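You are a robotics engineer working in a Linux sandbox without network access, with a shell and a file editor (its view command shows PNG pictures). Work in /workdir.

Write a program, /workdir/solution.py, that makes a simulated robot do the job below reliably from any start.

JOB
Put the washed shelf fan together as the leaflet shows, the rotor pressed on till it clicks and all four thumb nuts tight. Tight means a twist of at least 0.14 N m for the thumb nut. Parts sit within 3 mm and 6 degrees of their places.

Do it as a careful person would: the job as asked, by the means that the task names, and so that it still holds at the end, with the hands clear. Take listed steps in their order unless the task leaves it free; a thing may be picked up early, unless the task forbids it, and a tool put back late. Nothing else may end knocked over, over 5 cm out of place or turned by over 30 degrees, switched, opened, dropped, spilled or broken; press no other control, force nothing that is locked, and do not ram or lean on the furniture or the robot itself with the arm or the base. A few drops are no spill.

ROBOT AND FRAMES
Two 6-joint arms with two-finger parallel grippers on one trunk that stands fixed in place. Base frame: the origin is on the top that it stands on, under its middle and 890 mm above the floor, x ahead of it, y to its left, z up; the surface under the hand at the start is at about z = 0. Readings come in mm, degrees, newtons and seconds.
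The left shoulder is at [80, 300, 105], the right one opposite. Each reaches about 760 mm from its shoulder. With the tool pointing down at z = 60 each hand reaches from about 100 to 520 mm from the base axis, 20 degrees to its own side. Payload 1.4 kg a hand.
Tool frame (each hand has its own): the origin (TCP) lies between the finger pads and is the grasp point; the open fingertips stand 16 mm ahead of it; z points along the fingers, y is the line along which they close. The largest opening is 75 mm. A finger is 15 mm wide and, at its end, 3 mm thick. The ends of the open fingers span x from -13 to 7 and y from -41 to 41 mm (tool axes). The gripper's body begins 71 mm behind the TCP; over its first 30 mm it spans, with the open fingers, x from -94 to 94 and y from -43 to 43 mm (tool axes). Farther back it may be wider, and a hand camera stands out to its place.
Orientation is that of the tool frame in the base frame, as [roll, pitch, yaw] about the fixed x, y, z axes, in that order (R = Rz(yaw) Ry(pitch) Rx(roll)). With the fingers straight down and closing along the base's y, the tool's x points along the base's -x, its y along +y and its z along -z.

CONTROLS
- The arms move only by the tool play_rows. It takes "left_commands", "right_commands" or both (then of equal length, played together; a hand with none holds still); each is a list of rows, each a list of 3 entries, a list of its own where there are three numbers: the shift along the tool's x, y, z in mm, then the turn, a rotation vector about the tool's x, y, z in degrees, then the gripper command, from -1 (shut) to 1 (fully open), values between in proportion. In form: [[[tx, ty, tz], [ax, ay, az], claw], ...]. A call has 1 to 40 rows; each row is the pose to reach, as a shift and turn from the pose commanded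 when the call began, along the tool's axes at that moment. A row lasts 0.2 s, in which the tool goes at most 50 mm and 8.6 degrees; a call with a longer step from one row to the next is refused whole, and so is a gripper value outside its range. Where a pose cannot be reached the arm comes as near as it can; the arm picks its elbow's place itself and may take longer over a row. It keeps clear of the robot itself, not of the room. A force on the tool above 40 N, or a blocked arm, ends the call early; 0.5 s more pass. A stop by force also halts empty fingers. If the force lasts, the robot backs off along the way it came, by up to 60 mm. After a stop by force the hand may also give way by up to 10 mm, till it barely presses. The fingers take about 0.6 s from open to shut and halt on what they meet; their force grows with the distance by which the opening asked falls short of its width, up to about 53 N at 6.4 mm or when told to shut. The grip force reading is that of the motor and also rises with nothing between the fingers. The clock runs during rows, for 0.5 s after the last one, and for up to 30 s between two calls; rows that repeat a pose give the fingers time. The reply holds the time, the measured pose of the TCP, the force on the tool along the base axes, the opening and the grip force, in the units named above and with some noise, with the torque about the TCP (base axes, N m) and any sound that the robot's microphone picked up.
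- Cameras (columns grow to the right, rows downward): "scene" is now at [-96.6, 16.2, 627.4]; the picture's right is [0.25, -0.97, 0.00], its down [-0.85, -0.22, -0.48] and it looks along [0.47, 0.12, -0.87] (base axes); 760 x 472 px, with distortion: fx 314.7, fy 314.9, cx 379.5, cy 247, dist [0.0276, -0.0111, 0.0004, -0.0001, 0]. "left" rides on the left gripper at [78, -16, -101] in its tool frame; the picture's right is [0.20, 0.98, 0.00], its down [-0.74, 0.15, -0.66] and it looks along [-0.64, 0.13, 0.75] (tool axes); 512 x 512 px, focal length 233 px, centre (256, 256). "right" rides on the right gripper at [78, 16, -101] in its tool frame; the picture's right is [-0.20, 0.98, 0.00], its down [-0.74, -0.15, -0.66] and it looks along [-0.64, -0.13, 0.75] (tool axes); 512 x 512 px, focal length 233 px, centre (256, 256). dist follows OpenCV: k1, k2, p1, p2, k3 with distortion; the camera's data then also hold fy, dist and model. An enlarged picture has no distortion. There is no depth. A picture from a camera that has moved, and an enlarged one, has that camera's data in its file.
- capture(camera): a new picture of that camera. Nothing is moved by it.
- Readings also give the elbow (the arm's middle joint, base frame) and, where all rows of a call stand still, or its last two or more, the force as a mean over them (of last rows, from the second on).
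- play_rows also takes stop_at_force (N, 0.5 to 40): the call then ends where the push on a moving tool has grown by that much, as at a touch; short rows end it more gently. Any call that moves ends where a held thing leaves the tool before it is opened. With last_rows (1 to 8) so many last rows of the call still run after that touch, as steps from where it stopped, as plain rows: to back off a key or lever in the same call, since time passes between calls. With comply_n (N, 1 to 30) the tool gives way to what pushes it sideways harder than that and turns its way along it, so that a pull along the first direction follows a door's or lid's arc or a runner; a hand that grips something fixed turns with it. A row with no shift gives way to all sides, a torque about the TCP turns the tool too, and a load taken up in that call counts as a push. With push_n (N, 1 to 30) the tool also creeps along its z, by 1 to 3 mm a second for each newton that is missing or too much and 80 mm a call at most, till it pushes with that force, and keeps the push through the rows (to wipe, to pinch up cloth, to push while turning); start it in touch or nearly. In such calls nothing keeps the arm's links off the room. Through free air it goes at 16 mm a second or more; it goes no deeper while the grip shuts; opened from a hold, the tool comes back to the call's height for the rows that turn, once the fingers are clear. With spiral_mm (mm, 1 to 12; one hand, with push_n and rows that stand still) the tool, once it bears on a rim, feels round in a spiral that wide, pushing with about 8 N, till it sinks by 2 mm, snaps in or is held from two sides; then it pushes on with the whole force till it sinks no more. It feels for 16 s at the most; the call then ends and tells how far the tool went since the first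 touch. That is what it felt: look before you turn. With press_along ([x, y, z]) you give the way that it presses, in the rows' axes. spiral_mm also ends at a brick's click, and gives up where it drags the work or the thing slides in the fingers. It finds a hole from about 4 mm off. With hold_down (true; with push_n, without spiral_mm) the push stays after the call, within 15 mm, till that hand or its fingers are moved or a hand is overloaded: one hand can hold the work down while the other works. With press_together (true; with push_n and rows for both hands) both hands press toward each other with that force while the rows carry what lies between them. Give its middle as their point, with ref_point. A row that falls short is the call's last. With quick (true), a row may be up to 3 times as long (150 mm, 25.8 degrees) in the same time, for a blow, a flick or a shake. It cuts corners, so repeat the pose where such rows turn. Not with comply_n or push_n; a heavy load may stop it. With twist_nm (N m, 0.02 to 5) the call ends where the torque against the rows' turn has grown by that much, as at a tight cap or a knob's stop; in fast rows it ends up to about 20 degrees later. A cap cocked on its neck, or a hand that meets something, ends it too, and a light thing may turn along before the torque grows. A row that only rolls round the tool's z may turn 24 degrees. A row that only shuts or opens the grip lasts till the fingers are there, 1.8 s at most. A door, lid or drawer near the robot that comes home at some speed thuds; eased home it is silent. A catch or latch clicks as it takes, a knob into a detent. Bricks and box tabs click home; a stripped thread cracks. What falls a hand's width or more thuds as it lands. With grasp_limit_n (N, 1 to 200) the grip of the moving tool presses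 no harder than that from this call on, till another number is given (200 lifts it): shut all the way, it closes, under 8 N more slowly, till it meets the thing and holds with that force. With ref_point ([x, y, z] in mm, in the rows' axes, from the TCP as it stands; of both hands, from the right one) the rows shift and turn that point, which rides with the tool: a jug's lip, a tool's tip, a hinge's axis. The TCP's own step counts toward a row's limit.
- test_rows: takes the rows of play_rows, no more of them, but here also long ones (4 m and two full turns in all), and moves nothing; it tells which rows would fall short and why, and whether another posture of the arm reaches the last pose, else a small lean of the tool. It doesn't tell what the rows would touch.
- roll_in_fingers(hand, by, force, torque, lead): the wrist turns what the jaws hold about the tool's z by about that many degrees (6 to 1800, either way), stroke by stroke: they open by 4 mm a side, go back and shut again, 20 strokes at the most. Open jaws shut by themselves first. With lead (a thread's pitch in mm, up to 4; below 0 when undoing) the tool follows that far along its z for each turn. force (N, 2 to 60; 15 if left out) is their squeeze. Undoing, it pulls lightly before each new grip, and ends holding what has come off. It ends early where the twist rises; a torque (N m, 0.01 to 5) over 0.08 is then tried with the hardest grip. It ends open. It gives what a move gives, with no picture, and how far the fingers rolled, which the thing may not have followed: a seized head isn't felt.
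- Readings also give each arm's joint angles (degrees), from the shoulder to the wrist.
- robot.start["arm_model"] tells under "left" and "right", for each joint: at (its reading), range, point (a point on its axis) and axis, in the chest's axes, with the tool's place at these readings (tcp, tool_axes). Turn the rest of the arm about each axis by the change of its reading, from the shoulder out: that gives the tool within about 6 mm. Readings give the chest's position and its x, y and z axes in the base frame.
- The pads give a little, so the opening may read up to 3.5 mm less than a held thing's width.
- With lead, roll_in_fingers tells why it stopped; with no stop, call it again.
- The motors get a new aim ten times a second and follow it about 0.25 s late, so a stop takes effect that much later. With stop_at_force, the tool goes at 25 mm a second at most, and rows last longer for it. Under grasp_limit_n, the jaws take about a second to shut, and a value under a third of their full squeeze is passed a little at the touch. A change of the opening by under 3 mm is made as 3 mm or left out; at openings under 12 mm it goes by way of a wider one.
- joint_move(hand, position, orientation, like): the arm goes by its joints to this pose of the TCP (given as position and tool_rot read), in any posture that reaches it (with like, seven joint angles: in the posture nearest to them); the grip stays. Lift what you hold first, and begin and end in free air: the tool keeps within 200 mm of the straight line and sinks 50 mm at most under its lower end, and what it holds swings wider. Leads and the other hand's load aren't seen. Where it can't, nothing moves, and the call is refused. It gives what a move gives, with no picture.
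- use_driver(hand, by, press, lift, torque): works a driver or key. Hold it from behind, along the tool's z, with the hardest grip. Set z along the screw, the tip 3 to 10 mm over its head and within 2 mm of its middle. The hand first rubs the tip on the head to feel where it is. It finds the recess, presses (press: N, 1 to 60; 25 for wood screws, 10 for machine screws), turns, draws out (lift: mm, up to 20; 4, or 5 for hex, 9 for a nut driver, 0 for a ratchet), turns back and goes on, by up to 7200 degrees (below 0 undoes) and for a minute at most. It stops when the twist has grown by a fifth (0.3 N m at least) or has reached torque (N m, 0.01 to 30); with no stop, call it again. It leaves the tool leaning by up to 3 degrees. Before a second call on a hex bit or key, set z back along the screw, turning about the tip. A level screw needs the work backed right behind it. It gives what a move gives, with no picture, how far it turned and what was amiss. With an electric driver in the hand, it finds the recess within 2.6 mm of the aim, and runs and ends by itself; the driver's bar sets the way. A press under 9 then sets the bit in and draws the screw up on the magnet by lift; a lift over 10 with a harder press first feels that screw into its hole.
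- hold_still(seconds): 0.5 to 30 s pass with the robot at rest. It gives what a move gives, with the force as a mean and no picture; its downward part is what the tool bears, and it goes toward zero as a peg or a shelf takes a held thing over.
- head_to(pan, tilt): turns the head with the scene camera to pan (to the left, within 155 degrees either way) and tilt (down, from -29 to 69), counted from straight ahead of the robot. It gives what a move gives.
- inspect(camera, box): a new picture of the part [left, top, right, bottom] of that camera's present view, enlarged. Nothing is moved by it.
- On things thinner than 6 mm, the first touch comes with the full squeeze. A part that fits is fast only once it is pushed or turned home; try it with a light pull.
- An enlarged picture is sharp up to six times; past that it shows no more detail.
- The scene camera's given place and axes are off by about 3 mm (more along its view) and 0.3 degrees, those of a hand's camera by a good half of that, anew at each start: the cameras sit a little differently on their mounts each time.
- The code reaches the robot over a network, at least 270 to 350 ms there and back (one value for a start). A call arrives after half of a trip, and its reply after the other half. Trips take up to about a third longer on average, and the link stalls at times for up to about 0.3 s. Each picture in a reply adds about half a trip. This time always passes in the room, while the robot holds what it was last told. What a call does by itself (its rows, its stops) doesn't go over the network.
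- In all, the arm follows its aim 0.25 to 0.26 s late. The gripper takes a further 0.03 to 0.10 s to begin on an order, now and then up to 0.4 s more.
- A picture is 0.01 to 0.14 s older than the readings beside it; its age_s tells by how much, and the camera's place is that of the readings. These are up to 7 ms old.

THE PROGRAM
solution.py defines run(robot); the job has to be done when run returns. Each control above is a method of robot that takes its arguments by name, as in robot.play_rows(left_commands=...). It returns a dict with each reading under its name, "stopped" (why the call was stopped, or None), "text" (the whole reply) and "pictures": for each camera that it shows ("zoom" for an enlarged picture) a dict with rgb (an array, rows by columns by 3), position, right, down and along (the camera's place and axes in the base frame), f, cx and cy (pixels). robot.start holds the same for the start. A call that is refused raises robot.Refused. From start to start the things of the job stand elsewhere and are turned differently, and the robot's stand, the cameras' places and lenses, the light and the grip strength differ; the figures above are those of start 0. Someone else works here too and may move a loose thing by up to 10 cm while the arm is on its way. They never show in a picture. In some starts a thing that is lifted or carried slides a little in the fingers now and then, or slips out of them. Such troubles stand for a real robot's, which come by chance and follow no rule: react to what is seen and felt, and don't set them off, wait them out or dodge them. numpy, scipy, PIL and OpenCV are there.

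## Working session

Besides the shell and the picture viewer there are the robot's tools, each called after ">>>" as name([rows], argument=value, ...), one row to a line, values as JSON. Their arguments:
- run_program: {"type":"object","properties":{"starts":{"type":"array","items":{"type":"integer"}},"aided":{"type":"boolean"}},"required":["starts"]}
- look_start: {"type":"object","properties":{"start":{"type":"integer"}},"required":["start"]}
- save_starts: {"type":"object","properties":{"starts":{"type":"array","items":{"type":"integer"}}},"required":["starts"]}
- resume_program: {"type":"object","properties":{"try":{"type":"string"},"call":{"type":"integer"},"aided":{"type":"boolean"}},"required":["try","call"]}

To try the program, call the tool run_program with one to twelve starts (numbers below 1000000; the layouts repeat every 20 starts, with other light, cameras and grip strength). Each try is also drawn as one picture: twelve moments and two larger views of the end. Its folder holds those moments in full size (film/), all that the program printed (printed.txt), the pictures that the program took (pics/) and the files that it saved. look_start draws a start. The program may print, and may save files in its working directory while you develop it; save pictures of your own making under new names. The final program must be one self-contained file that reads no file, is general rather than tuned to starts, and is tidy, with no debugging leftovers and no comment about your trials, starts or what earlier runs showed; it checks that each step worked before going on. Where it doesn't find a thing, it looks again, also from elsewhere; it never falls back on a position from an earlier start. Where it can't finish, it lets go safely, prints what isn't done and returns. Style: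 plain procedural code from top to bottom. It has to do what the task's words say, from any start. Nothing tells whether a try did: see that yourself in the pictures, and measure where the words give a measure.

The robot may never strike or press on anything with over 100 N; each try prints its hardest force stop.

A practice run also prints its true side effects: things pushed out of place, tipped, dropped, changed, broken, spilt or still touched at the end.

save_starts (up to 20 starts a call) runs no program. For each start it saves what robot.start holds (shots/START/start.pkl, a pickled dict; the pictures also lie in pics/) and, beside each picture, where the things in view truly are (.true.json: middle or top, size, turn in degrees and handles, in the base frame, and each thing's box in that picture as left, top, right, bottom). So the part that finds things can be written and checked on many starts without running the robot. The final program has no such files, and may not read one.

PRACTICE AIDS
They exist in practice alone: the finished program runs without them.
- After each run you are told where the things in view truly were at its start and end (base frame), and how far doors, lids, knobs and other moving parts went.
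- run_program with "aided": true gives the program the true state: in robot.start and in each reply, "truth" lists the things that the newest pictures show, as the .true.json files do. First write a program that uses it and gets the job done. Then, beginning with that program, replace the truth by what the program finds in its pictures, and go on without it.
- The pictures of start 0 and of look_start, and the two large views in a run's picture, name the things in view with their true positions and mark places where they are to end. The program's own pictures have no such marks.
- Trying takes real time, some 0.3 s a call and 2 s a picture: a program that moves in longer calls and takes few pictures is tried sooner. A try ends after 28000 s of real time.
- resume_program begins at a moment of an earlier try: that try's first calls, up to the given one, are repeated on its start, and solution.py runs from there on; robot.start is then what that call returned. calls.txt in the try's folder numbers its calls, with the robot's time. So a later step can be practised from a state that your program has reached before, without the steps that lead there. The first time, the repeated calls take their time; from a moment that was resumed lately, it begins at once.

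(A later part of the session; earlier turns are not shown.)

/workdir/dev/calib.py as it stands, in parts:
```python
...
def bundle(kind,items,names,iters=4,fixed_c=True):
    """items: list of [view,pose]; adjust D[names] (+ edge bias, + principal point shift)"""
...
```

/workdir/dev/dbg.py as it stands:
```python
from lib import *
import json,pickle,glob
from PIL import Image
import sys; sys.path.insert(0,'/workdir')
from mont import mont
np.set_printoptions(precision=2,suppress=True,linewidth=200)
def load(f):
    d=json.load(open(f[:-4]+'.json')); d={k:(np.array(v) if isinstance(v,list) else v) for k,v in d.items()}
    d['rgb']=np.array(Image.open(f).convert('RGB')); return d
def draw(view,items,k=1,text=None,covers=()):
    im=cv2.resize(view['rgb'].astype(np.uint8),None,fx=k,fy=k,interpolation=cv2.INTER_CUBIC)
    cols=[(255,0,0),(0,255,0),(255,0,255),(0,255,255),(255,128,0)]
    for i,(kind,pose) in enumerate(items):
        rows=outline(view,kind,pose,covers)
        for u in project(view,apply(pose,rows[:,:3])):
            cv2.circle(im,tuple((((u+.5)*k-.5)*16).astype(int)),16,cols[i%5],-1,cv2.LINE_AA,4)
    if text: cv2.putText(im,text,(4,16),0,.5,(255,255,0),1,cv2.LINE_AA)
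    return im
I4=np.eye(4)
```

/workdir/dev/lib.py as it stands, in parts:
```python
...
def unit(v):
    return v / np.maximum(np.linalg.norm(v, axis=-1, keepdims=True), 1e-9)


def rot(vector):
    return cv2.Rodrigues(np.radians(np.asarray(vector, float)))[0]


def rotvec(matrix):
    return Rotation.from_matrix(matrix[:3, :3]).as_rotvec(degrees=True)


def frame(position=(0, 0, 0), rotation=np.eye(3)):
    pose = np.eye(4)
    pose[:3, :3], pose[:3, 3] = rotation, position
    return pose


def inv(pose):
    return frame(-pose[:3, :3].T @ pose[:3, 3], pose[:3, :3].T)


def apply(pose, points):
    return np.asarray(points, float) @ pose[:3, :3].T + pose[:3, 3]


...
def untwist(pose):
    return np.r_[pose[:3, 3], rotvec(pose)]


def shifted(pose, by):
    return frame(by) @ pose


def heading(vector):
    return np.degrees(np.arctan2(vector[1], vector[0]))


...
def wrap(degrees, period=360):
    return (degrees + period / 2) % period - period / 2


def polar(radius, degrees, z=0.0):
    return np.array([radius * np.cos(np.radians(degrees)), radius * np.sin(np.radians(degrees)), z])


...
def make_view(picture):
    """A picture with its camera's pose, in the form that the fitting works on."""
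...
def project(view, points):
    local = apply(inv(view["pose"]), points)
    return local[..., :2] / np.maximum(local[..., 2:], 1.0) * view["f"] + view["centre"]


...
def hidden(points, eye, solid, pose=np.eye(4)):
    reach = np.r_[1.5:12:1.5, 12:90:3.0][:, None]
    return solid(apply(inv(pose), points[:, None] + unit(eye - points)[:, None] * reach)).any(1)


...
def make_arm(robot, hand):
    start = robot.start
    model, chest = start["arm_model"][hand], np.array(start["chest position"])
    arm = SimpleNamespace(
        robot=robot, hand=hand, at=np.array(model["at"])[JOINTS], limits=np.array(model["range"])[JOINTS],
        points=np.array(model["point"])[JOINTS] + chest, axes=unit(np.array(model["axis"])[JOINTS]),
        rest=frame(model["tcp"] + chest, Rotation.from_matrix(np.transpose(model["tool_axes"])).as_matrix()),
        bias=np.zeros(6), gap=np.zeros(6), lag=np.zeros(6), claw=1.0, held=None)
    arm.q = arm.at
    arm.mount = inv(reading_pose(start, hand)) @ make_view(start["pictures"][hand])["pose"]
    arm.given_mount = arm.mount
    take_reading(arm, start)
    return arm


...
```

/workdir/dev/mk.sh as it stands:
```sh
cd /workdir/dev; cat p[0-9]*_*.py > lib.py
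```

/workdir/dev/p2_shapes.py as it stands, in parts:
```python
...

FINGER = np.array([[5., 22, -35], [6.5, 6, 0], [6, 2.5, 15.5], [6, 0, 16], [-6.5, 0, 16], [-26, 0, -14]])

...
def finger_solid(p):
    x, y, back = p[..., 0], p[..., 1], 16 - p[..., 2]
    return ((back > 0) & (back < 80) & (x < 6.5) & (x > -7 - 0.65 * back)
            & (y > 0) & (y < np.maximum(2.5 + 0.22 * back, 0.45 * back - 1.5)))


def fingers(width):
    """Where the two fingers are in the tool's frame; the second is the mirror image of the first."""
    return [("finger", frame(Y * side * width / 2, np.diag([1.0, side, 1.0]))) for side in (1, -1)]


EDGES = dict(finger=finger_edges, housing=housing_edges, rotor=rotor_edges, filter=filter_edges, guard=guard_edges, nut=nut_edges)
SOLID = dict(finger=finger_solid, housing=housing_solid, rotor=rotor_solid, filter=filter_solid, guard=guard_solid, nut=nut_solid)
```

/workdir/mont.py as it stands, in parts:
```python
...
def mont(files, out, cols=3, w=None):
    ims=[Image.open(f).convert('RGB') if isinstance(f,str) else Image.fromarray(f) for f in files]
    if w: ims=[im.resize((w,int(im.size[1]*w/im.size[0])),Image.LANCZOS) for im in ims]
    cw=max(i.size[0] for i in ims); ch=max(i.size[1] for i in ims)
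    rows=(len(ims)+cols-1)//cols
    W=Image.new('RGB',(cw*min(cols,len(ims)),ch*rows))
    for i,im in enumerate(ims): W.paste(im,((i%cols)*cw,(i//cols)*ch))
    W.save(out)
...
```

View /tmp/a.png

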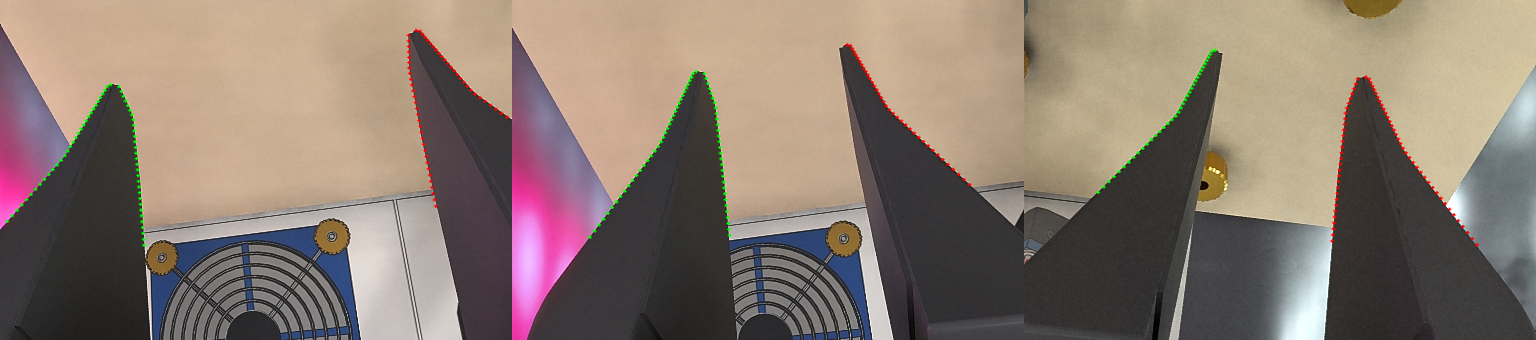

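```bash
cd /workdir/dev
python3 - <<'EOF'
s=open('p2_shapes.py').read()
s=s.replace("FINGER = np.array([[5., 22, -35], [6.5, 6, 0], [6, 2.5, 15.5], [6, 0, 16], [-6.5, 0, 16], [-26, 0, -14]])",
"FINGER = np.array([[5.96, 17.94, -36.87], [5.78, 7.5, -11.69], [5.69, 2.65, 15.43],\n                   [5.05, 0.32, 16.04], [-6.14, 0.18, 15.76], [-29.14, 0.55, -11.93]])")
s=s.replace("""    return ((back > 0) & (back < 80) & (x < 6.5) & (x > -7 - 0.65 * back)
            & (y > 0) & (y < np.maximum(2.5 + 0.22 * back, 0.45 * back - 1.5)))""","""    return ((back > 0) & (back < 80) & (x < 5.8) & (x > -6 - 0.83 * back)
            & (y > 0.3) & (y < np.maximum(2.5 + 0.18 * back, 0.41 * back - 4)))""")
s=s.replace("EDGES = dict(",'''def hand_solid(width):
    """What the hand hides from its own camera, with a margin."""
    def solid(p):
        x, y, back = p[..., 0], np.abs(p[..., 1]) - width / 2, 17 - p[..., 2]
        finger = (x < 7) & (x > -7 - 0.83 * back) & (y > -1) & (y < np.maximum(3.5 + 0.18 * back, 0.41 * back - 3))
        return (back > 0) & (finger | ((back > 68) & (x < 10) & (y < 30)))
    return solid


EDGES = dict(''')
open('p2_shapes.py','w').write(s)
s=open('p3_fit.py').read()
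s=s.replace("reach = np.r_[1.5:12:1.5, 12:90:3.0][:, None]","reach = np.r_[1.5:12:1.5, 12:170:3.0][:, None]")
open('p3_fit.py','w').write(s)
EOF
cat > p4_arm.py <<'EOF'
# ---------------------------------------------------------------- the arms
# arm.q is what the motors read, arm.lag how far the command lies beyond that (friction, load),
# and arm.bias + arm.gap how far the real joints lie from the reading (offsets, backlash).

JOINTS = [0, 1, 3, 4, 5, 6]
FRICTION = np.array([0.18, 0.55, 0.25, 0.28, 0.28, 0.28])
BACKLASH = np.array([0.17, 0, 0, 0, 0, 0])
LIMIT_MARGIN = 2.0


def reading_pose(reply, hand):
    turn = Rotation.from_euler("xyz", reply[hand + "_tool_rot"], degrees=True).as_matrix()
    return frame(reply[hand + "_position"], turn)


def make_arm(robot, hand):
    start = robot.start
    model, chest = start["arm_model"][hand], np.array(start["chest position"])
    arm = SimpleNamespace(
        robot=robot, hand=hand, at=np.array(model["at"])[JOINTS], limits=np.array(model["range"])[JOINTS],
        points=np.array(model["point"])[JOINTS] + chest, axes=unit(np.array(model["axis"])[JOINTS]),
        rest=frame(model["tcp"] + chest, Rotation.from_matrix(np.transpose(model["tool_axes"])).as_matrix()),
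        bias=np.zeros(6), gap=np.zeros(6), lag=np.zeros(6), claw=1.0, held=None)
    arm.q = arm.at
    arm.mount = arm.given_mount = inv(reading_pose(start, hand)) @ make_view(start["pictures"][hand])["pose"]
    take_reading(arm, start)
    return arm


def kinematics(arm, q):
    """For rows of joint angles: the tool's poses and the Jacobians (per degree)."""
    q = np.atleast_2d(q)
    poses = np.tile(np.eye(4), (len(q), 1, 1))
    points, axes = np.empty((2, len(q), 6, 3))
    for i, (point, axis) in enumerate(zip(arm.points, arm.axes)):
        points[:, i], axes[:, i] = poses[:, :3, :3] @ point + poses[:, :3, 3], poses[:, :3, :3] @ axis
        link = np.tile(np.eye(4), (len(q), 1, 1))
        link[:, :3, :3] = Rotation.from_rotvec(np.outer(q[:, i] - arm.at[i], axis), degrees=True).as_matrix()
        link[:, :3, 3] = point - link[:, :3, :3] @ point
        poses = poses @ link
    poses = poses @ arm.rest
    speeds = np.radians(np.cross(axes, poses[:, None, :3, 3] - points))
    return poses, np.concatenate([speeds, axes], 2).transpose(0, 2, 1)


def forward(arm, q):
    return kinematics(arm, q)[0][0]


def solve(arm, poses, q=None):
    """Joint angles for each of the poses, sought from q on, and whether they reach it."""
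    poses = np.reshape(poses, (-1, 4, 4))
    if q is None:
        toward = poses[:, :3, 3] - arm.points[0]
        azimuth = np.degrees(np.arctan2(toward[:, 1], toward[:, 0]))
        facing = np.degrees(np.arctan2(-poses[:, 0, 1], poses[:, 1, 1]))
        q = np.tile([0, 20, 90, 60, 90, 0.0], (len(poses), 1))
        q[:, 0], q[:, 5] = azimuth * arm.axes[0, 2], wrap(facing - azimuth) * arm.axes[5, 2]
    q = np.array(np.broadcast_to(q, (len(poses), 6)), float)
    for _ in range(20):
        now, jacobians = kinematics(arm, q)
        turns = Rotation.from_matrix(poses[:, :3, :3] @ now[:, :3, :3].transpose(0, 2, 1)).as_rotvec(degrees=True)
        errors = np.hstack([poses[:, :3, 3] - now[:, :3, 3], turns])
        if np.abs(errors).max() < 0.005:
            break
        across = jacobians.transpose(0, 2, 1)
        steps = np.linalg.solve(across @ jacobians + 1e-3 * np.eye(6), across @ errors[..., None])[..., 0]
        q += steps * np.minimum(1, 25 / (np.abs(steps).max(1, keepdims=True) + 1e-9))
    return q, np.abs(errors).max(1) < 0.1


def joint_room(arm, q):
    """How many degrees each joint is from the end of its usable range."""
    return np.minimum(q - arm.bias - arm.limits[:, 0], arm.limits[:, 1] - q + arm.bias) - LIMIT_MARGIN


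def note_pose(arm, pose, seed):
    q = solve(arm, pose, seed)[0][0]
    arm.gap = np.clip(arm.gap - (q - arm.q), -BACKLASH, BACKLASH)
    arm.lag, arm.q = arm.lag - (q - arm.q), q


def take_reading(arm, reply):
    note_pose(arm, reading_pose(reply, arm.hand), np.array(reply[arm.hand + "_joint angles"])[JOINTS])
    arm.width = reply[arm.hand + "_width"]
    arm.force = np.array(reply[arm.hand + "_ft_force"])


def true_joints(arm):
    return arm.q + arm.bias + arm.gap


def tool(arm):
    return forward(arm, true_joints(arm))


def play(arm, commands, **options):
    """Send joint commands as rows. Returns the last reply."""
    for first in range(0, len(commands), 40):
        part = np.array(commands[first:first + 40])
        start = inv(forward(arm, arm.q + arm.lag))
        steps = [untwist(start @ pose) for pose in kinematics(arm, part)[0]]
        rows = [[step[:3].tolist(), step[3:].tolist(), arm.claw] for step in steps]
        reply = arm.robot.play_rows(**{arm.hand + "_commands": rows}, **options)
        take_reading(arm, reply)
        if reply["stopped"]:
            arm.lag = np.zeros(6)
            break
        arm.lag = part[-1] - arm.q
    return reply


def follow(arm, path, free=True, **options):
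    """Lead the real joints along path, against friction and backlash. After a move in free air,
    whatever the command is ahead by more than friction explains is a standing load."""
    held, lead, commands = true_joints(arm), arm.lag - arm.gap, []
    for q in list(path) + [path[-1]]:
        moving = np.abs(q - held) > 0.04
        lead = np.where(moving, np.sign(q - held) * (FRICTION + BACKLASH), lead)
        held = np.where(moving, q, held)
        commands.append(held - arm.bias + lead)
    reply = play(arm, commands, **options)
    if free:
        arm.lag = np.clip(arm.lag, -1.5 * FRICTION, 1.5 * FRICTION)
    return reply


def within_reach(arm, pose, q):
    """Joint angles for pose; where the wrist can't bend that far, the fingers lean outward."""
    for _ in range(12):
        q = solve(arm, pose, q)[0][0]
        short = -joint_room(arm, q)[3]
        if short < 0.05:
            break
        across = np.cross(unit((pose[:3, 3] - arm.points[0]) * [1, 1, 0]), Z)
        pose = frame(pose[:3, 3], rot(across * min(0.55 * short + 0.05, 15)) @ pose[:3, :3])
    return q


def straight(arm, start, goal, q, step):
    """Joint angles along the straight way from pose start (at q) to pose goal."""
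    shift, turn = goal[:3, 3] - start[:3, 3], rotvec(goal[:3, :3] @ start[:3, :3].T)
    count = int(max(np.linalg.norm(shift) / step, np.linalg.norm(turn) / 6)) + 1
    path = []
    for part in np.arange(1, count + 1) / count:
        q = within_reach(arm, frame(start[:3, 3] + part * shift, rot(part * turn) @ start[:3, :3]), q)
        path.append(q)
    return path


def swing(arm, start, goal):
    """Joint angles along the straight way in joint space, in steps that one row can make."""
    poses = kinematics(arm, np.linspace(start, goal, 9))[0]
    steps = np.array([untwist(inv(a) @ b) for a, b in zip(poses, poses[1:])])
    count = int(8 * max(np.linalg.norm(steps[:, :3], axis=1).max() / 40, np.linalg.norm(steps[:, 3:], axis=1).max() / 7)) + 1
    return list(np.linspace(start, goal, count + 1)[1:])


def move(arm, goal, step=10.0, **options):
    return follow(arm, straight(arm, tool(arm), goal, true_joints(arm), step), **options)


def settle(arm, goal, within=0.7, tries=4):
    """Go to goal and correct till the readings agree with it."""
    for _ in range(tries):
        move(arm, goal)
        error = untwist(tool(arm) @ frame(rotation=np.eye(3))) [:3] - goal[:3, 3]
        if np.hypot(*error[:2]) < within and abs(error[2]) < 1.5 * within:
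            break


def grip(arm, opening):
    arm.claw = float(np.clip(opening / 37.5 - 1, -1, 1))
    return play(arm, [arm.q + arm.lag] * 2)


def down(yaw, lean=0.0):
    """The tool pointing down and facing yaw, its fingers leaning forward by lean."""
    return rot(Z * yaw) @ rot(Y * (180 - lean))

EOF
sed -i 's/error = untwist(tool(arm) @ frame(rotation=np.eye(3))) \[:3\] - goal\[:3, 3\]/error = tool(arm)[:3, 3] - goal[:3, 3]/' p4_arm.py
cat > p5_look.py <<'EOF'
# ---------------------------------------------------------------- looking with a hand's camera

HERE = np.eye(4)
RADIUS = dict(housing=100, rotor=56, filter=86, guard=83, nut=13)
HEIGHT = dict(housing=64, rotor=30, filter=11, guard=17, nut=15)
GRAIN = dict(housing=1.5, rotor=1.5, filter=1.5, guard=1.2, nut=0.6)


def bounds(kind, pose, extra=0.0):
    return apply(pose, [polar(RADIUS[kind] + extra, a, z) for a in range(0, 360, 45) for z in (0, HEIGHT[kind])])


def zoom_box(view, points, least):
    """The box of the full picture that holds these points and has the picture's own shape."""
    pixels = np.clip(project(view, points), 0, view["size"])
    share = min(1.0, max(least, ((pixels.max(0) - pixels.min(0)) / view["size"]).max()))
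    half = share * view["size"] / 2
    middle = np.clip((pixels.max(0) + pixels.min(0)) / 2, half, view["size"] - half)
    return np.round(np.r_[middle - half, middle + half]).astype(int).tolist()


def look(arm, points):
    """An enlarged picture of the hand's camera that shows these points."""
    lens = make_view(arm.robot.start["pictures"][arm.hand])
    lens["pose"] = tool(arm) @ arm.mount
    view = make_view(arm.robot.inspect(camera=arm.hand, box=zoom_box(lens, points, 0.22))["pictures"]["zoom"])
    note_pose(arm, view["pose"] @ inv(arm.given_mount), arm.q)
    view["pose"] = tool(arm) @ arm.mount
    return view


def own_covers(arm):
    return [(hand_solid(arm.width), tool(arm))]


def find_mount(arm):
    """Correct the camera's place on the hand by where it sees the open fingers."""
    view = look(arm, apply(tool(arm), [[0, -62, -38], [0, 62, -38], [6, -45, 24], [6, 45, 24]]))
    pose, share = locate(view, fingers(arm.width), [tool(arm)], 6, 0.6, slack=(2, 2, 2, 0.1, 0.1, 0.1))
    if share > 0.6:
        arm.mount = inv(pose) @ view["pose"]
    return share > 0.6


def anchor(job, arm, view, radius, covers=()):
    """Correct the arm's joint offsets by where its camera sees the housing and what is on it."""
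    pose, share = locate(view, job.built, [job.housing], radius, covers=own_covers(arm) + list(covers),
                         slack=(10, 10, 10, 3, 3, 3))
    if share < 0.5:
        return False
    q = true_joints(arm)
    arm.bias = arm.bias + solve(arm, job.housing @ inv(pose) @ tool(arm), q)[0][0] - q
    view["pose"] = tool(arm) @ arm.mount
    return True


def see_held(arm, view, radius):
    """Measure how the held part sits in the fingers."""
    part = arm.held
    pose, share = locate(view, [(part.kind, HERE)], [tool(arm) @ part.in_hand], radius, GRAIN[part.kind],
                         own_covers(arm), slack=(3, 3, 3, 3, 3, 3))
    if share > 0.45:
        part.in_hand = inv(tool(arm)) @ pose
    return share > 0.45

EOF
cat > p6_plan.py <<'EOF'
# ---------------------------------------------------------------- choosing grasps and ways

PINCH = np.array([0, 0, 11.0])
TIP_FLOOR = dict(rotor=21.5, filter=4.5, guard=6.0, nut=3.5)
GRIP_WIDTH = dict(rotor=42, filter=4, guard=31, nut=20)
OPENING = dict(rotor=60, filter=22, guard=48, nut=32)
SYMMETRY = dict(rotor=15, filter=90, guard=90, nut=15)
SEAT = dict(rotor=5.0, filter=38.0, guard=49.0, nut=51.0)
ENTRY = dict(rotor=38.0, filter=64.0, guard=64.0, nut=64.0)


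def hand_points(opening):
    """Points on the hand's surface (tool frame), each with the room that it needs around it."""
    rows = []
    for back in (0, 5, 11, 18, 28, 40, 53, 66):
        thickness, far = max(2.6 + 0.18 * back, 0.41 * back - 4), -6 - 0.83 * back - 0.7 * max(0, back - 28)
        for x in np.linspace(far, 6, 2 + back // 14):
            rows += [[x, side * (opening / 2 + y), 16 - back, 1 + back / 12] for side in (-1, 1) for y in (0, thickness)]
    half = max(43, opening / 2 + 28)
    rows += [[x, y, z, 8] for x in (-94, -44, 6) for y in (-half, 0, half) for z in (-60, -101)]
    rows += [[78, y, -101, 26] for y in (-16, 16)] + [[-44, 0, z, 45] for z in (-130, -170)]
    return np.array(rows)


def box_distance(points, half, top):
    outside = np.concatenate([np.abs(points[..., :2]) - half, points[..., 2:] - top], -1)
    return np.linalg.norm(np.maximum(outside, 0), axis=-1) + np.minimum(outside.max(-1), 0)


def post_distance(points, radius, top):
    outside = np.stack([np.hypot(points[..., 0], points[..., 1]) - radius, points[..., 2] - top], -1)
    return np.linalg.norm(np.maximum(outside, 0), axis=-1) + np.minimum(outside.max(-1), 0)


def room_around(job, points, ignore=None, housing=True):
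    """How far each point is from the table, the board, the leaflet, the robot's feet and the parts."""
    local = apply(inv(job.housing), points)
    behind = (local[..., 0] - 160) * 0.81 - (local[..., 2] + 12) * 0.59
    room = [local[..., 2] + 12, box_distance(local, np.array([160, 260]), 0),
            np.maximum(-behind, np.abs(local[..., 1] - job.leaflet_y) - 210), post_distance(points, 60, 700)]
    room += [post_distance(points - arm.points[0] * [1, 1, 0], 65, 150) for arm in job.arms]
    if housing:
        room += [box_distance(local, 69, 12), box_distance(local, 61, 67)]
    for part in job.loose:
        if part is not ignore:
            inside = apply(inv(part.pose), points)
            if part.kind in ("filter", "guard"):
                room.append(box_distance(inside, 61, HEIGHT[part.kind]))
            elif part.kind == "rotor":
                room.append(post_distance(inside, 55, 30))
            else:
                room.append(post_distance(points - apply(part.pose, Z * 8), 12, 10))
    return np.min(room, 0)


def pose_costs(job, arm, poses, opening, rise, ignore=None, housing=True):
    """How awkward each tool pose is, with the way straight up from it; inf where it won't do."""
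    poses = np.array(poses)
    q, reached = solve(arm, poses)
    above, reached_above = solve(arm, frame(Z * rise) @ poses, q)
    spare = np.minimum(joint_room(arm, q), joint_room(arm, above))
    cost = np.sum(np.maximum(0, 1 - spare / [20, 20, 25, 14, 30, 25]) ** 2, 1) * 4 + (q[:, 5] / 120) ** 2
    hand = hand_points(opening)
    points = hand[:, :3] @ poses[:, :3, :3].transpose(0, 2, 1) + poses[:, None, :3, 3]
    room = (room_around(job, points, ignore, housing) - hand[:, 3]).min(1)
    sideways = (room_around(job, points + Z * 8, ignore, housing) - hand[:, 3]).min(1)
    cost += 5 * np.maximum(0, 1 - sideways / 8) ** 2
    return np.where(reached & reached_above & (spare.min(1) > 1) & (room > 0), cost, np.inf)


def top_grasp(kind, yaw, lean):
    """The tool's pose, in the part's frame, that holds an upright part from above."""
    turn = down(yaw, lean)
    height = TIP_FLOOR[kind] + 5 * np.cos(np.radians(lean)) + 6 * abs(np.sin(np.radians(lean)))
    pinch = polar(-17 if kind == "filter" else 0, yaw, height)
    return frame(pinch - turn @ PINCH, turn)


def fitting_poses(job, kind, spot, in_hand):
    """The tool poses that put a part, held so, on its seat, for each way that it may be turned."""
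    return [job.housing @ frame(spot + Z * SEAT[kind], rot(Z * yaw)) @ inv(in_hand) for yaw in range(0, 360, SYMMETRY[kind])]


def plan_direct(job, arm, part, spot, leans):
    """The best grasp by which this arm takes the part straight to its seat: (cost, grasp)."""
    kind = part.kind
    options = [(yaw, lean) for lean in leans for yaw in range(0, 360, 90 if kind == "filter" else 15)]
    grasps = np.array([top_grasp(kind, yaw, lean) for yaw, lean in options])
    taking = pose_costs(job, arm, part.pose @ grasps, OPENING[kind], 15, part)
    seat = job.housing @ frame(spot + Z * SEAT[kind])
    fitting = pose_costs(job, arm, seat @ grasps, OPENING[kind], ENTRY[kind] - SEAT[kind] + 4, part, housing=False)
    yaws, leaning = np.array(options).T
    alike = (leaning[:, None] == leaning) & ((yaws[:, None] - yaws) % SYMMETRY[kind] == 0)
    costs = taking + np.where(alike, fitting, np.inf).min(1) + (leaning / 18) ** 2
    return costs.min(), grasps[costs.argmin()]


def load_points(arm):
    points = hand_points(arm.width)[:, :3]
    return points if arm.held is None else np.vstack([points, bounds(arm.held.kind, arm.held.in_hand)])


def raised(job, arm, pose, q):
    """The way straight up from pose till the hand and its load are above all that is on the board."""
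    path, points = [], load_points(arm)
    for rise in range(15, 200, 15):
        if apply(forward(arm, q), points)[:, 2].min() > job.housing[2, 3] + 85:
            break
        q = within_reach(arm, shifted(pose, Z * rise), q)
        path.append(q)
    return path


def parking(arm, swivel):
    return np.array([swivel, -15, 65, 75, 90, 0])


def rise_path(job, arm):
    return [true_joints(arm)] + raised(job, arm, tool(arm), true_joints(arm))


def travel(job, arm, goal):
    """Up, across and down to goal; the other arm is put out of the way first."""
    for other in job.arms:
        if other is not arm:
            park(job, other)
    q = within_reach(arm, goal, None)
    fall = ([q] + raised(job, arm, goal, q))[::-1]
    path = [true_joints(arm)] + swing(arm, true_joints(arm), parking(arm, fall[0][0])) if arm.parked else rise_path(job, arm)
    arm.parked = False
    across = np.array(swing(arm, path[-1], fall[0]))
    return follow(arm, path + list(across) + fall)


def park(job, arm):
    """Fold the arm up high, where it hides nothing and meets nothing."""
    if not arm.parked:
        path = rise_path(job, arm)
        path += swing(arm, path[-1], parking(arm, path[-1][0]))
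        follow(arm, path + swing(arm, path[-1], parking(arm, 0)))
        arm.parked = True

EOF
sed -i 's/claw=1.0, held=None)/claw=1.0, held=None, parked=False)/' p4_arm.py
cat > p7_hand.py <<'EOF'
# ---------------------------------------------------------------- taking and fitting a part


def see_part(job, arm, part, radius):
    """Measure a lying part's pose with the hand's camera."""
    view = look(arm, bounds(part.kind, part.pose, radius))
    covers = own_covers(arm) + [(housing_solid, job.housing)]
    slack = (8, 8, 4, 2, 2, 1) if part.kind == "nut" else (10, 10, 6, 4, 4, 5)
    pose, share = locate(view, [(part.kind, HERE)], [part.pose], radius, GRAIN[part.kind], covers, slack)
    if share > 0.45:
        part.pose = pose
    return share > 0.45


def take(job, arm, part, grasp):
    """Pick the part up by this grasp. False if it wasn't there or didn't come along."""
    arm.claw = OPENING[part.kind] / 37.5 - 1
    travel(job, arm, shifted(part.pose @ grasp, Z * 40))
    if not see_part(job, arm, part, 18):
        return False
    settle(arm, shifted(part.pose @ grasp, Z * 16), 1.5, 2)
    if not see_part(job, arm, part, 6):
        return False
    settle(arm, part.pose @ grasp, 0.8)
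    if not see_part(job, arm, part, 4):
        return False
    print("grasp error", untwist(inv(part.pose @ grasp) @ tool(arm)))
    grip(arm, 0)
    print("width", arm.width)
    part.in_hand = inv(tool(arm)) @ part.pose
    arm.held = part
    job.loose.remove(part)
    move(arm, shifted(tool(arm), Z * 25), 6)
    view = look(arm, bounds(part.kind, tool(arm) @ part.in_hand, 6))
    ok = see_held(arm, view, 5)
    print("held", ok, arm.width, untwist(part.in_hand @ grasp))
    return ok


def line_up(job, arm, spot):
    """Hold the part right above its seat. Returns the part's pose when seated."""
    part = arm.held
    kind = part.kind
    rise = ENTRY[kind] - SEAT[kind]
    poses = fitting_poses(job, kind, spot, part.in_hand)
    costs = pose_costs(job, arm, poses, OPENING[kind], rise + 4, housing=False)
    print("fit costs", costs)
    seat = poses[costs.argmin()] @ part.in_hand
    travel(job, arm, shifted(seat, Z * (rise + 16)) @ inv(part.in_hand))
    for attempt in range(4):
        view = look(arm, np.vstack([bounds("housing", job.housing), bounds(kind, tool(arm) @ part.in_hand)]))
        held = see_held(arm, view, 4)
        found = anchor(job, arm, view, 12 if attempt == 0 else 4, [(SOLID[kind], tool(arm) @ part.in_hand)])
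        error = untwist(inv(seat) @ tool(arm) @ part.in_hand)
        print("line up", held, found, error, arm.bias, arm.q)
        if attempt >= 2 and np.hypot(*error[:2]) < 0.8:
            break
        settle(arm, shifted(seat, Z * (rise + 4)) @ inv(part.in_hand), 0.6)
    return seat

EOF
sh mk.sh
cat > devlog.py <<'EOF'
"""wraps lib.locate / robot calls to keep overlays and a compact log"""
import lib, numpy as np, os, cv2, pickle, time
from dbg import draw
from PIL import Image
np.set_printoptions(precision=2,suppress=True,linewidth=200)
N=[0]; _locate=lib.locate
def locate(view,targets,guesses,radius,grain=1.5,covers=(),*a,**k):
    pose,share=_locate(view,targets,guesses,radius,grain,covers,*a,**k)
    N[0]+=1; os.makedirs('fits',exist_ok=True)
    name='+'.join(sorted({t[0] for t in targets}))
    d=lib.untwist(lib.inv(guesses[0])@pose)
    Image.fromarray(draw(view,[(t,pose@p) for t,p in targets],text=f'{N[0]} {name} {share:.2f}',covers=covers)).save(f'fits/{N[0]:03d}_{name}.jpg',quality=88)
    print(f'   fit {N[0]} {name} {share:.2f}',d)
    return pose,share
lib.locate=locate
class Spy:
    def __init__(s,r): s.r=r; s.start=r.start; s.Refused=r.Refused; s.n=0
    def __getattr__(s,name):
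        f=getattr(s.r,name)
        def g(**k):
            out=f(**k); s.n+=1
            known=('clock','left_','right_','chest','head pan','left joints allow','right joints allow')
            extra=[l for l in out['text'].split('\n') if not l.startswith(known) and 'times; it has' not in l and l!='taken']
            if extra or out['stopped']: print(f'   [{s.n} {name} t={out.get("clock")}]',out['stopped'],extra)
            return out
        return g
EOF
cd ..; cat > solution.py <<'EOF'
import sys; sys.path.insert(0,'/workdir/dev')
import devlog
from lib import *
import lib, pickle
def truth(robot,name):
    return [t for t in robot.capture(camera='scene')['truth'] if name in t['name']]
def run(robot):
    robot=devlog.Spy(robot)
    job=SimpleNamespace(arms=[make_arm(robot,h) for h in('left','right')],built=[('housing',HERE)],leaflet_y=-70,loose=[])
    L,R=job.arms
    T=robot.start['truth']
    for t in T:
        c=np.array(t['centre'])
        if 'housing' in t['name']: job.housing=frame(c*[1,1,0]+Z*12)
        for k in('rotor','filter','guard','nut'):
            if k in t['name']: job.loose.append(SimpleNamespace(kind=k,pose=frame(c*[1,1,0]+Z*12,rot(Z*(t['yaw']+22.3*(k=='rotor'))))))
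    for a in job.arms:
        toward=job.housing[:3,3]-a.points[0]
        travel(job,a,frame(job.housing[:3,3]+Z*125-unit(toward*[1,1,0])*10,down(heading(toward),15)))
        print('mount',find_mount(a),untwist(a.mount@inv(a.given_mount)))
        print('anchor',anchor(job,a,look(a,bounds('housing',job.housing,20)),30),a.bias)
    part=[p for p in job.loose if p.kind=='rotor'][0]
    plans=[plan_direct(job,a,part,np.zeros(3),(0,10,20,30,40)) for a in job.arms]
    print([p[0] for p in plans]); i=int(np.argmin([p[0] for p in plans])); a=job.arms[i]
    if not take(job,a,part,plans[i][1]): return
    seat=line_up(job,a,np.zeros(3))
    for z in (25,15,10,6,3,0,-3,-6,-10,-15):
        r=move(a,shifted(seat,Z*z)@inv(part.in_hand),3,free=False)
        print(z,untwist(inv(seat)@tool(a)@part.in_hand),a.force,a.width)
        if r['stopped'] or 'click' in r['text']: break
    view=look(a,bounds('housing',job.housing)); see_held(a,view,4); anchor(job,a,view,4,[(SOLID['rotor'],seat)])
    print('end',untwist(inv(seat)@tool(a)@part.in_hand))
    move(a,tool(a)); grip(a,60); a.held=None
    move(a,shifted(tool(a),Z*60))
    view=look(a,bounds('housing',job.housing)); anchor(job,a,view,4,[(SOLID['rotor'],seat)])
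    p,s=lib.locate(view,[('rotor',HERE)],[seat],5,1.5,own_covers(a)+[(housing_solid,job.housing)])
    print(untwist(inv(job.housing)@p))
    park(job,a)
    pickle.dump([(a.bias,a.mount,a.given_mount) for a in job.arms],open('state.pkl','wb'))
EOF
```

```text
(no output)
```

>>> run_program(starts=[0], aided=true)

```text
start 0: the program crashed; ended at 18 s after 9 calls; force stops 0; side effects: none; picture: runs/007_start0/film.png
truly, at the start (base frame, mm): dust filter middle [212.0, -210.0, 18.0], turned -86.0 degrees; wire guard middle [143.0, -23.0, 19.0], turned 101.0 degrees; seven-vane rotor middle [167.0, 161.0, 27.0], turned 45.0 degrees; thumb nut middle [319.0, 150.0, 20.0], turned -132.0 degrees; thumb nut middle [443.0, 216.0, 20.0], turned -31.0 degrees; thumb nut middle [377.0, 29.0, 20.0], turned -171.0 degrees; thumb nut middle [417.0, 109.0, 20.0], turned -126.0 degrees; fan leaflet middle [547.0, -100.0, 133.0], turned -90.0 degrees; misting bottle trigger middle [219.0, 458.0, 184.0], turned to -0.0 degrees (shut 0.0, open 20.0); misting bottle middle [189.0, 463.0, 114.0], turned 170.0 degrees; fan housing middle [290.0, -30.0, 44.0], turned -90.0 degrees; fan work board middle [290.0, -30.0, 12.0], turned -90.0 degrees
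truly, at the end (base frame, mm): dust filter middle [212.0, -210.0, 18.0], turned -86.0 degrees; wire guard middle [143.0, -23.0, 19.0], turned 101.0 degrees; seven-vane rotor middle [167.0, 161.0, 27.0], turned 45.0 degrees; thumb nut middle [319.0, 150.0, 20.0], turned -132.0 degrees; thumb nut middle [443.0, 216.0, 20.0], turned -31.0 degrees; thumb nut middle [377.0, 29.0, 20.0], turned -171.0 degrees; thumb nut middle [417.0, 109.0, 20.0], turned -126.0 degrees; fan housing middle [290.0, -30.0, 44.0], turned -90.0 degrees; fan work board middle [290.0, -30.0, 12.0], turned -90.0 degrees; fan leaflet middle [547.0, -100.0, 133.0], turned -90.0 degrees; misting bottle trigger middle [219.0, 458.0, 184.0], turned to -0.0 degrees (shut 0.0, open 20.0); misting bottle middle [189.0, 463.0, 114.0], turned 170.0 degrees
truly, parts that move: misting bottle trigger turns from 0 (shut) to 20 (open) degrees: -0 at the start, -0 to -0 on the way, -0 at the end
   fit 1 finger 0.32 [-6.6   1.51  1.84 -0.    0.    0.01]
mount False [ 0. -0. -0.  0.  0.  0.]
   fit 2 housing 0.85 [ -0.07 -18.97   6.76  -3.62  -1.    -2.28]
anchor True [-0.56  1.57 -1.19  3.19  1.61  1.38]
   fit 3 finger 0.97 [-1.47  1.21  1.58 -0.01  0.02  0.  ]
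mount True [ 1.47 -1.21 -1.58  0.01 -0.02 -0.  ]
   fit 4 housing 0.87 [ 1.39  3.38  1.97  1.11 -0.09 -0.2 ]
anchor True [ 0.36  0.51 -0.28  0.68  0.66 -0.  ]
[np.float64(0.43021410015310446), np.float64(0.39139287913472864)]
Traceback (most recent call last):
  File "solution.py", line 25, in run
    if not take(job,a,part,plans[i][1]): return
           ~~~~^^^^^^^^^^^^^^^^^^^^^^^^
  File "/workdir/dev/lib.py", line 831, in take
    travel(job, arm, shifted(part.pose @ grasp, Z * 40))
    ~~~~~~^^^^^^^^^^^^^^^^^^^^^^^^^^^^^^^^^^^^^^^^^^^^^^
  File "/workdir/dev/lib.py", line 803, in travel
    return follow(arm, path + list(across) + fall)
  File "/workdir/dev/lib.py", line 548, in follow
    reply = play(arm, commands, **options)
  File "/workdir/dev/lib.py", line 530, in play
    reply = arm.robot.play_rows(**{arm.hand + "_commands": rows}, **options)
  File "/workdir/dev/devlog.py", line 21, in g
    out=f(**k); s.n+=1
Refused: row 9 steps farther than a row can; nothing moved
```

```bash
cd /workdir; ls; ls dev; wc -l dev/*.py; cat dev/mk.sh
```

```text
__pycache__
dev
mont.py
pics
runs
shots
solution.py
start0
__pycache__
calib.py
dbg.py
devlog.py
kin.py
lib.py
mk.sh
p1_geom.py
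p2_shapes.py
p3_fit.py
p4_arm.py
p5_look.py
p6_plan.py
p7_hand.py
t1.py
t2.py
t3.py
t4.py
t5.py
t6.py
t7.py
vis0.py
   57 dev/calib.py
   19 dev/dbg.py
   26 dev/devlog.py
   46 dev/kin.py
  873 dev/lib.py
   69 dev/p1_geom.py
  179 dev/p2_shapes.py
  178 dev/p3_fit.py
  180 dev/p4_arm.py
   65 dev/p5_look.py
  142 dev/p6_plan.py
   60 dev/p7_hand.py
   12 dev/t1.py
   16 dev/t2.py
   12 dev/t3.py
   19 dev/t4.py
   11 dev/t5.py
   16 dev/t6.py
   40 dev/t7.py
    9 dev/vis0.py
 2029 total
cd /workdir/dev; cat p[0-9]*_*.py > lib.py
```

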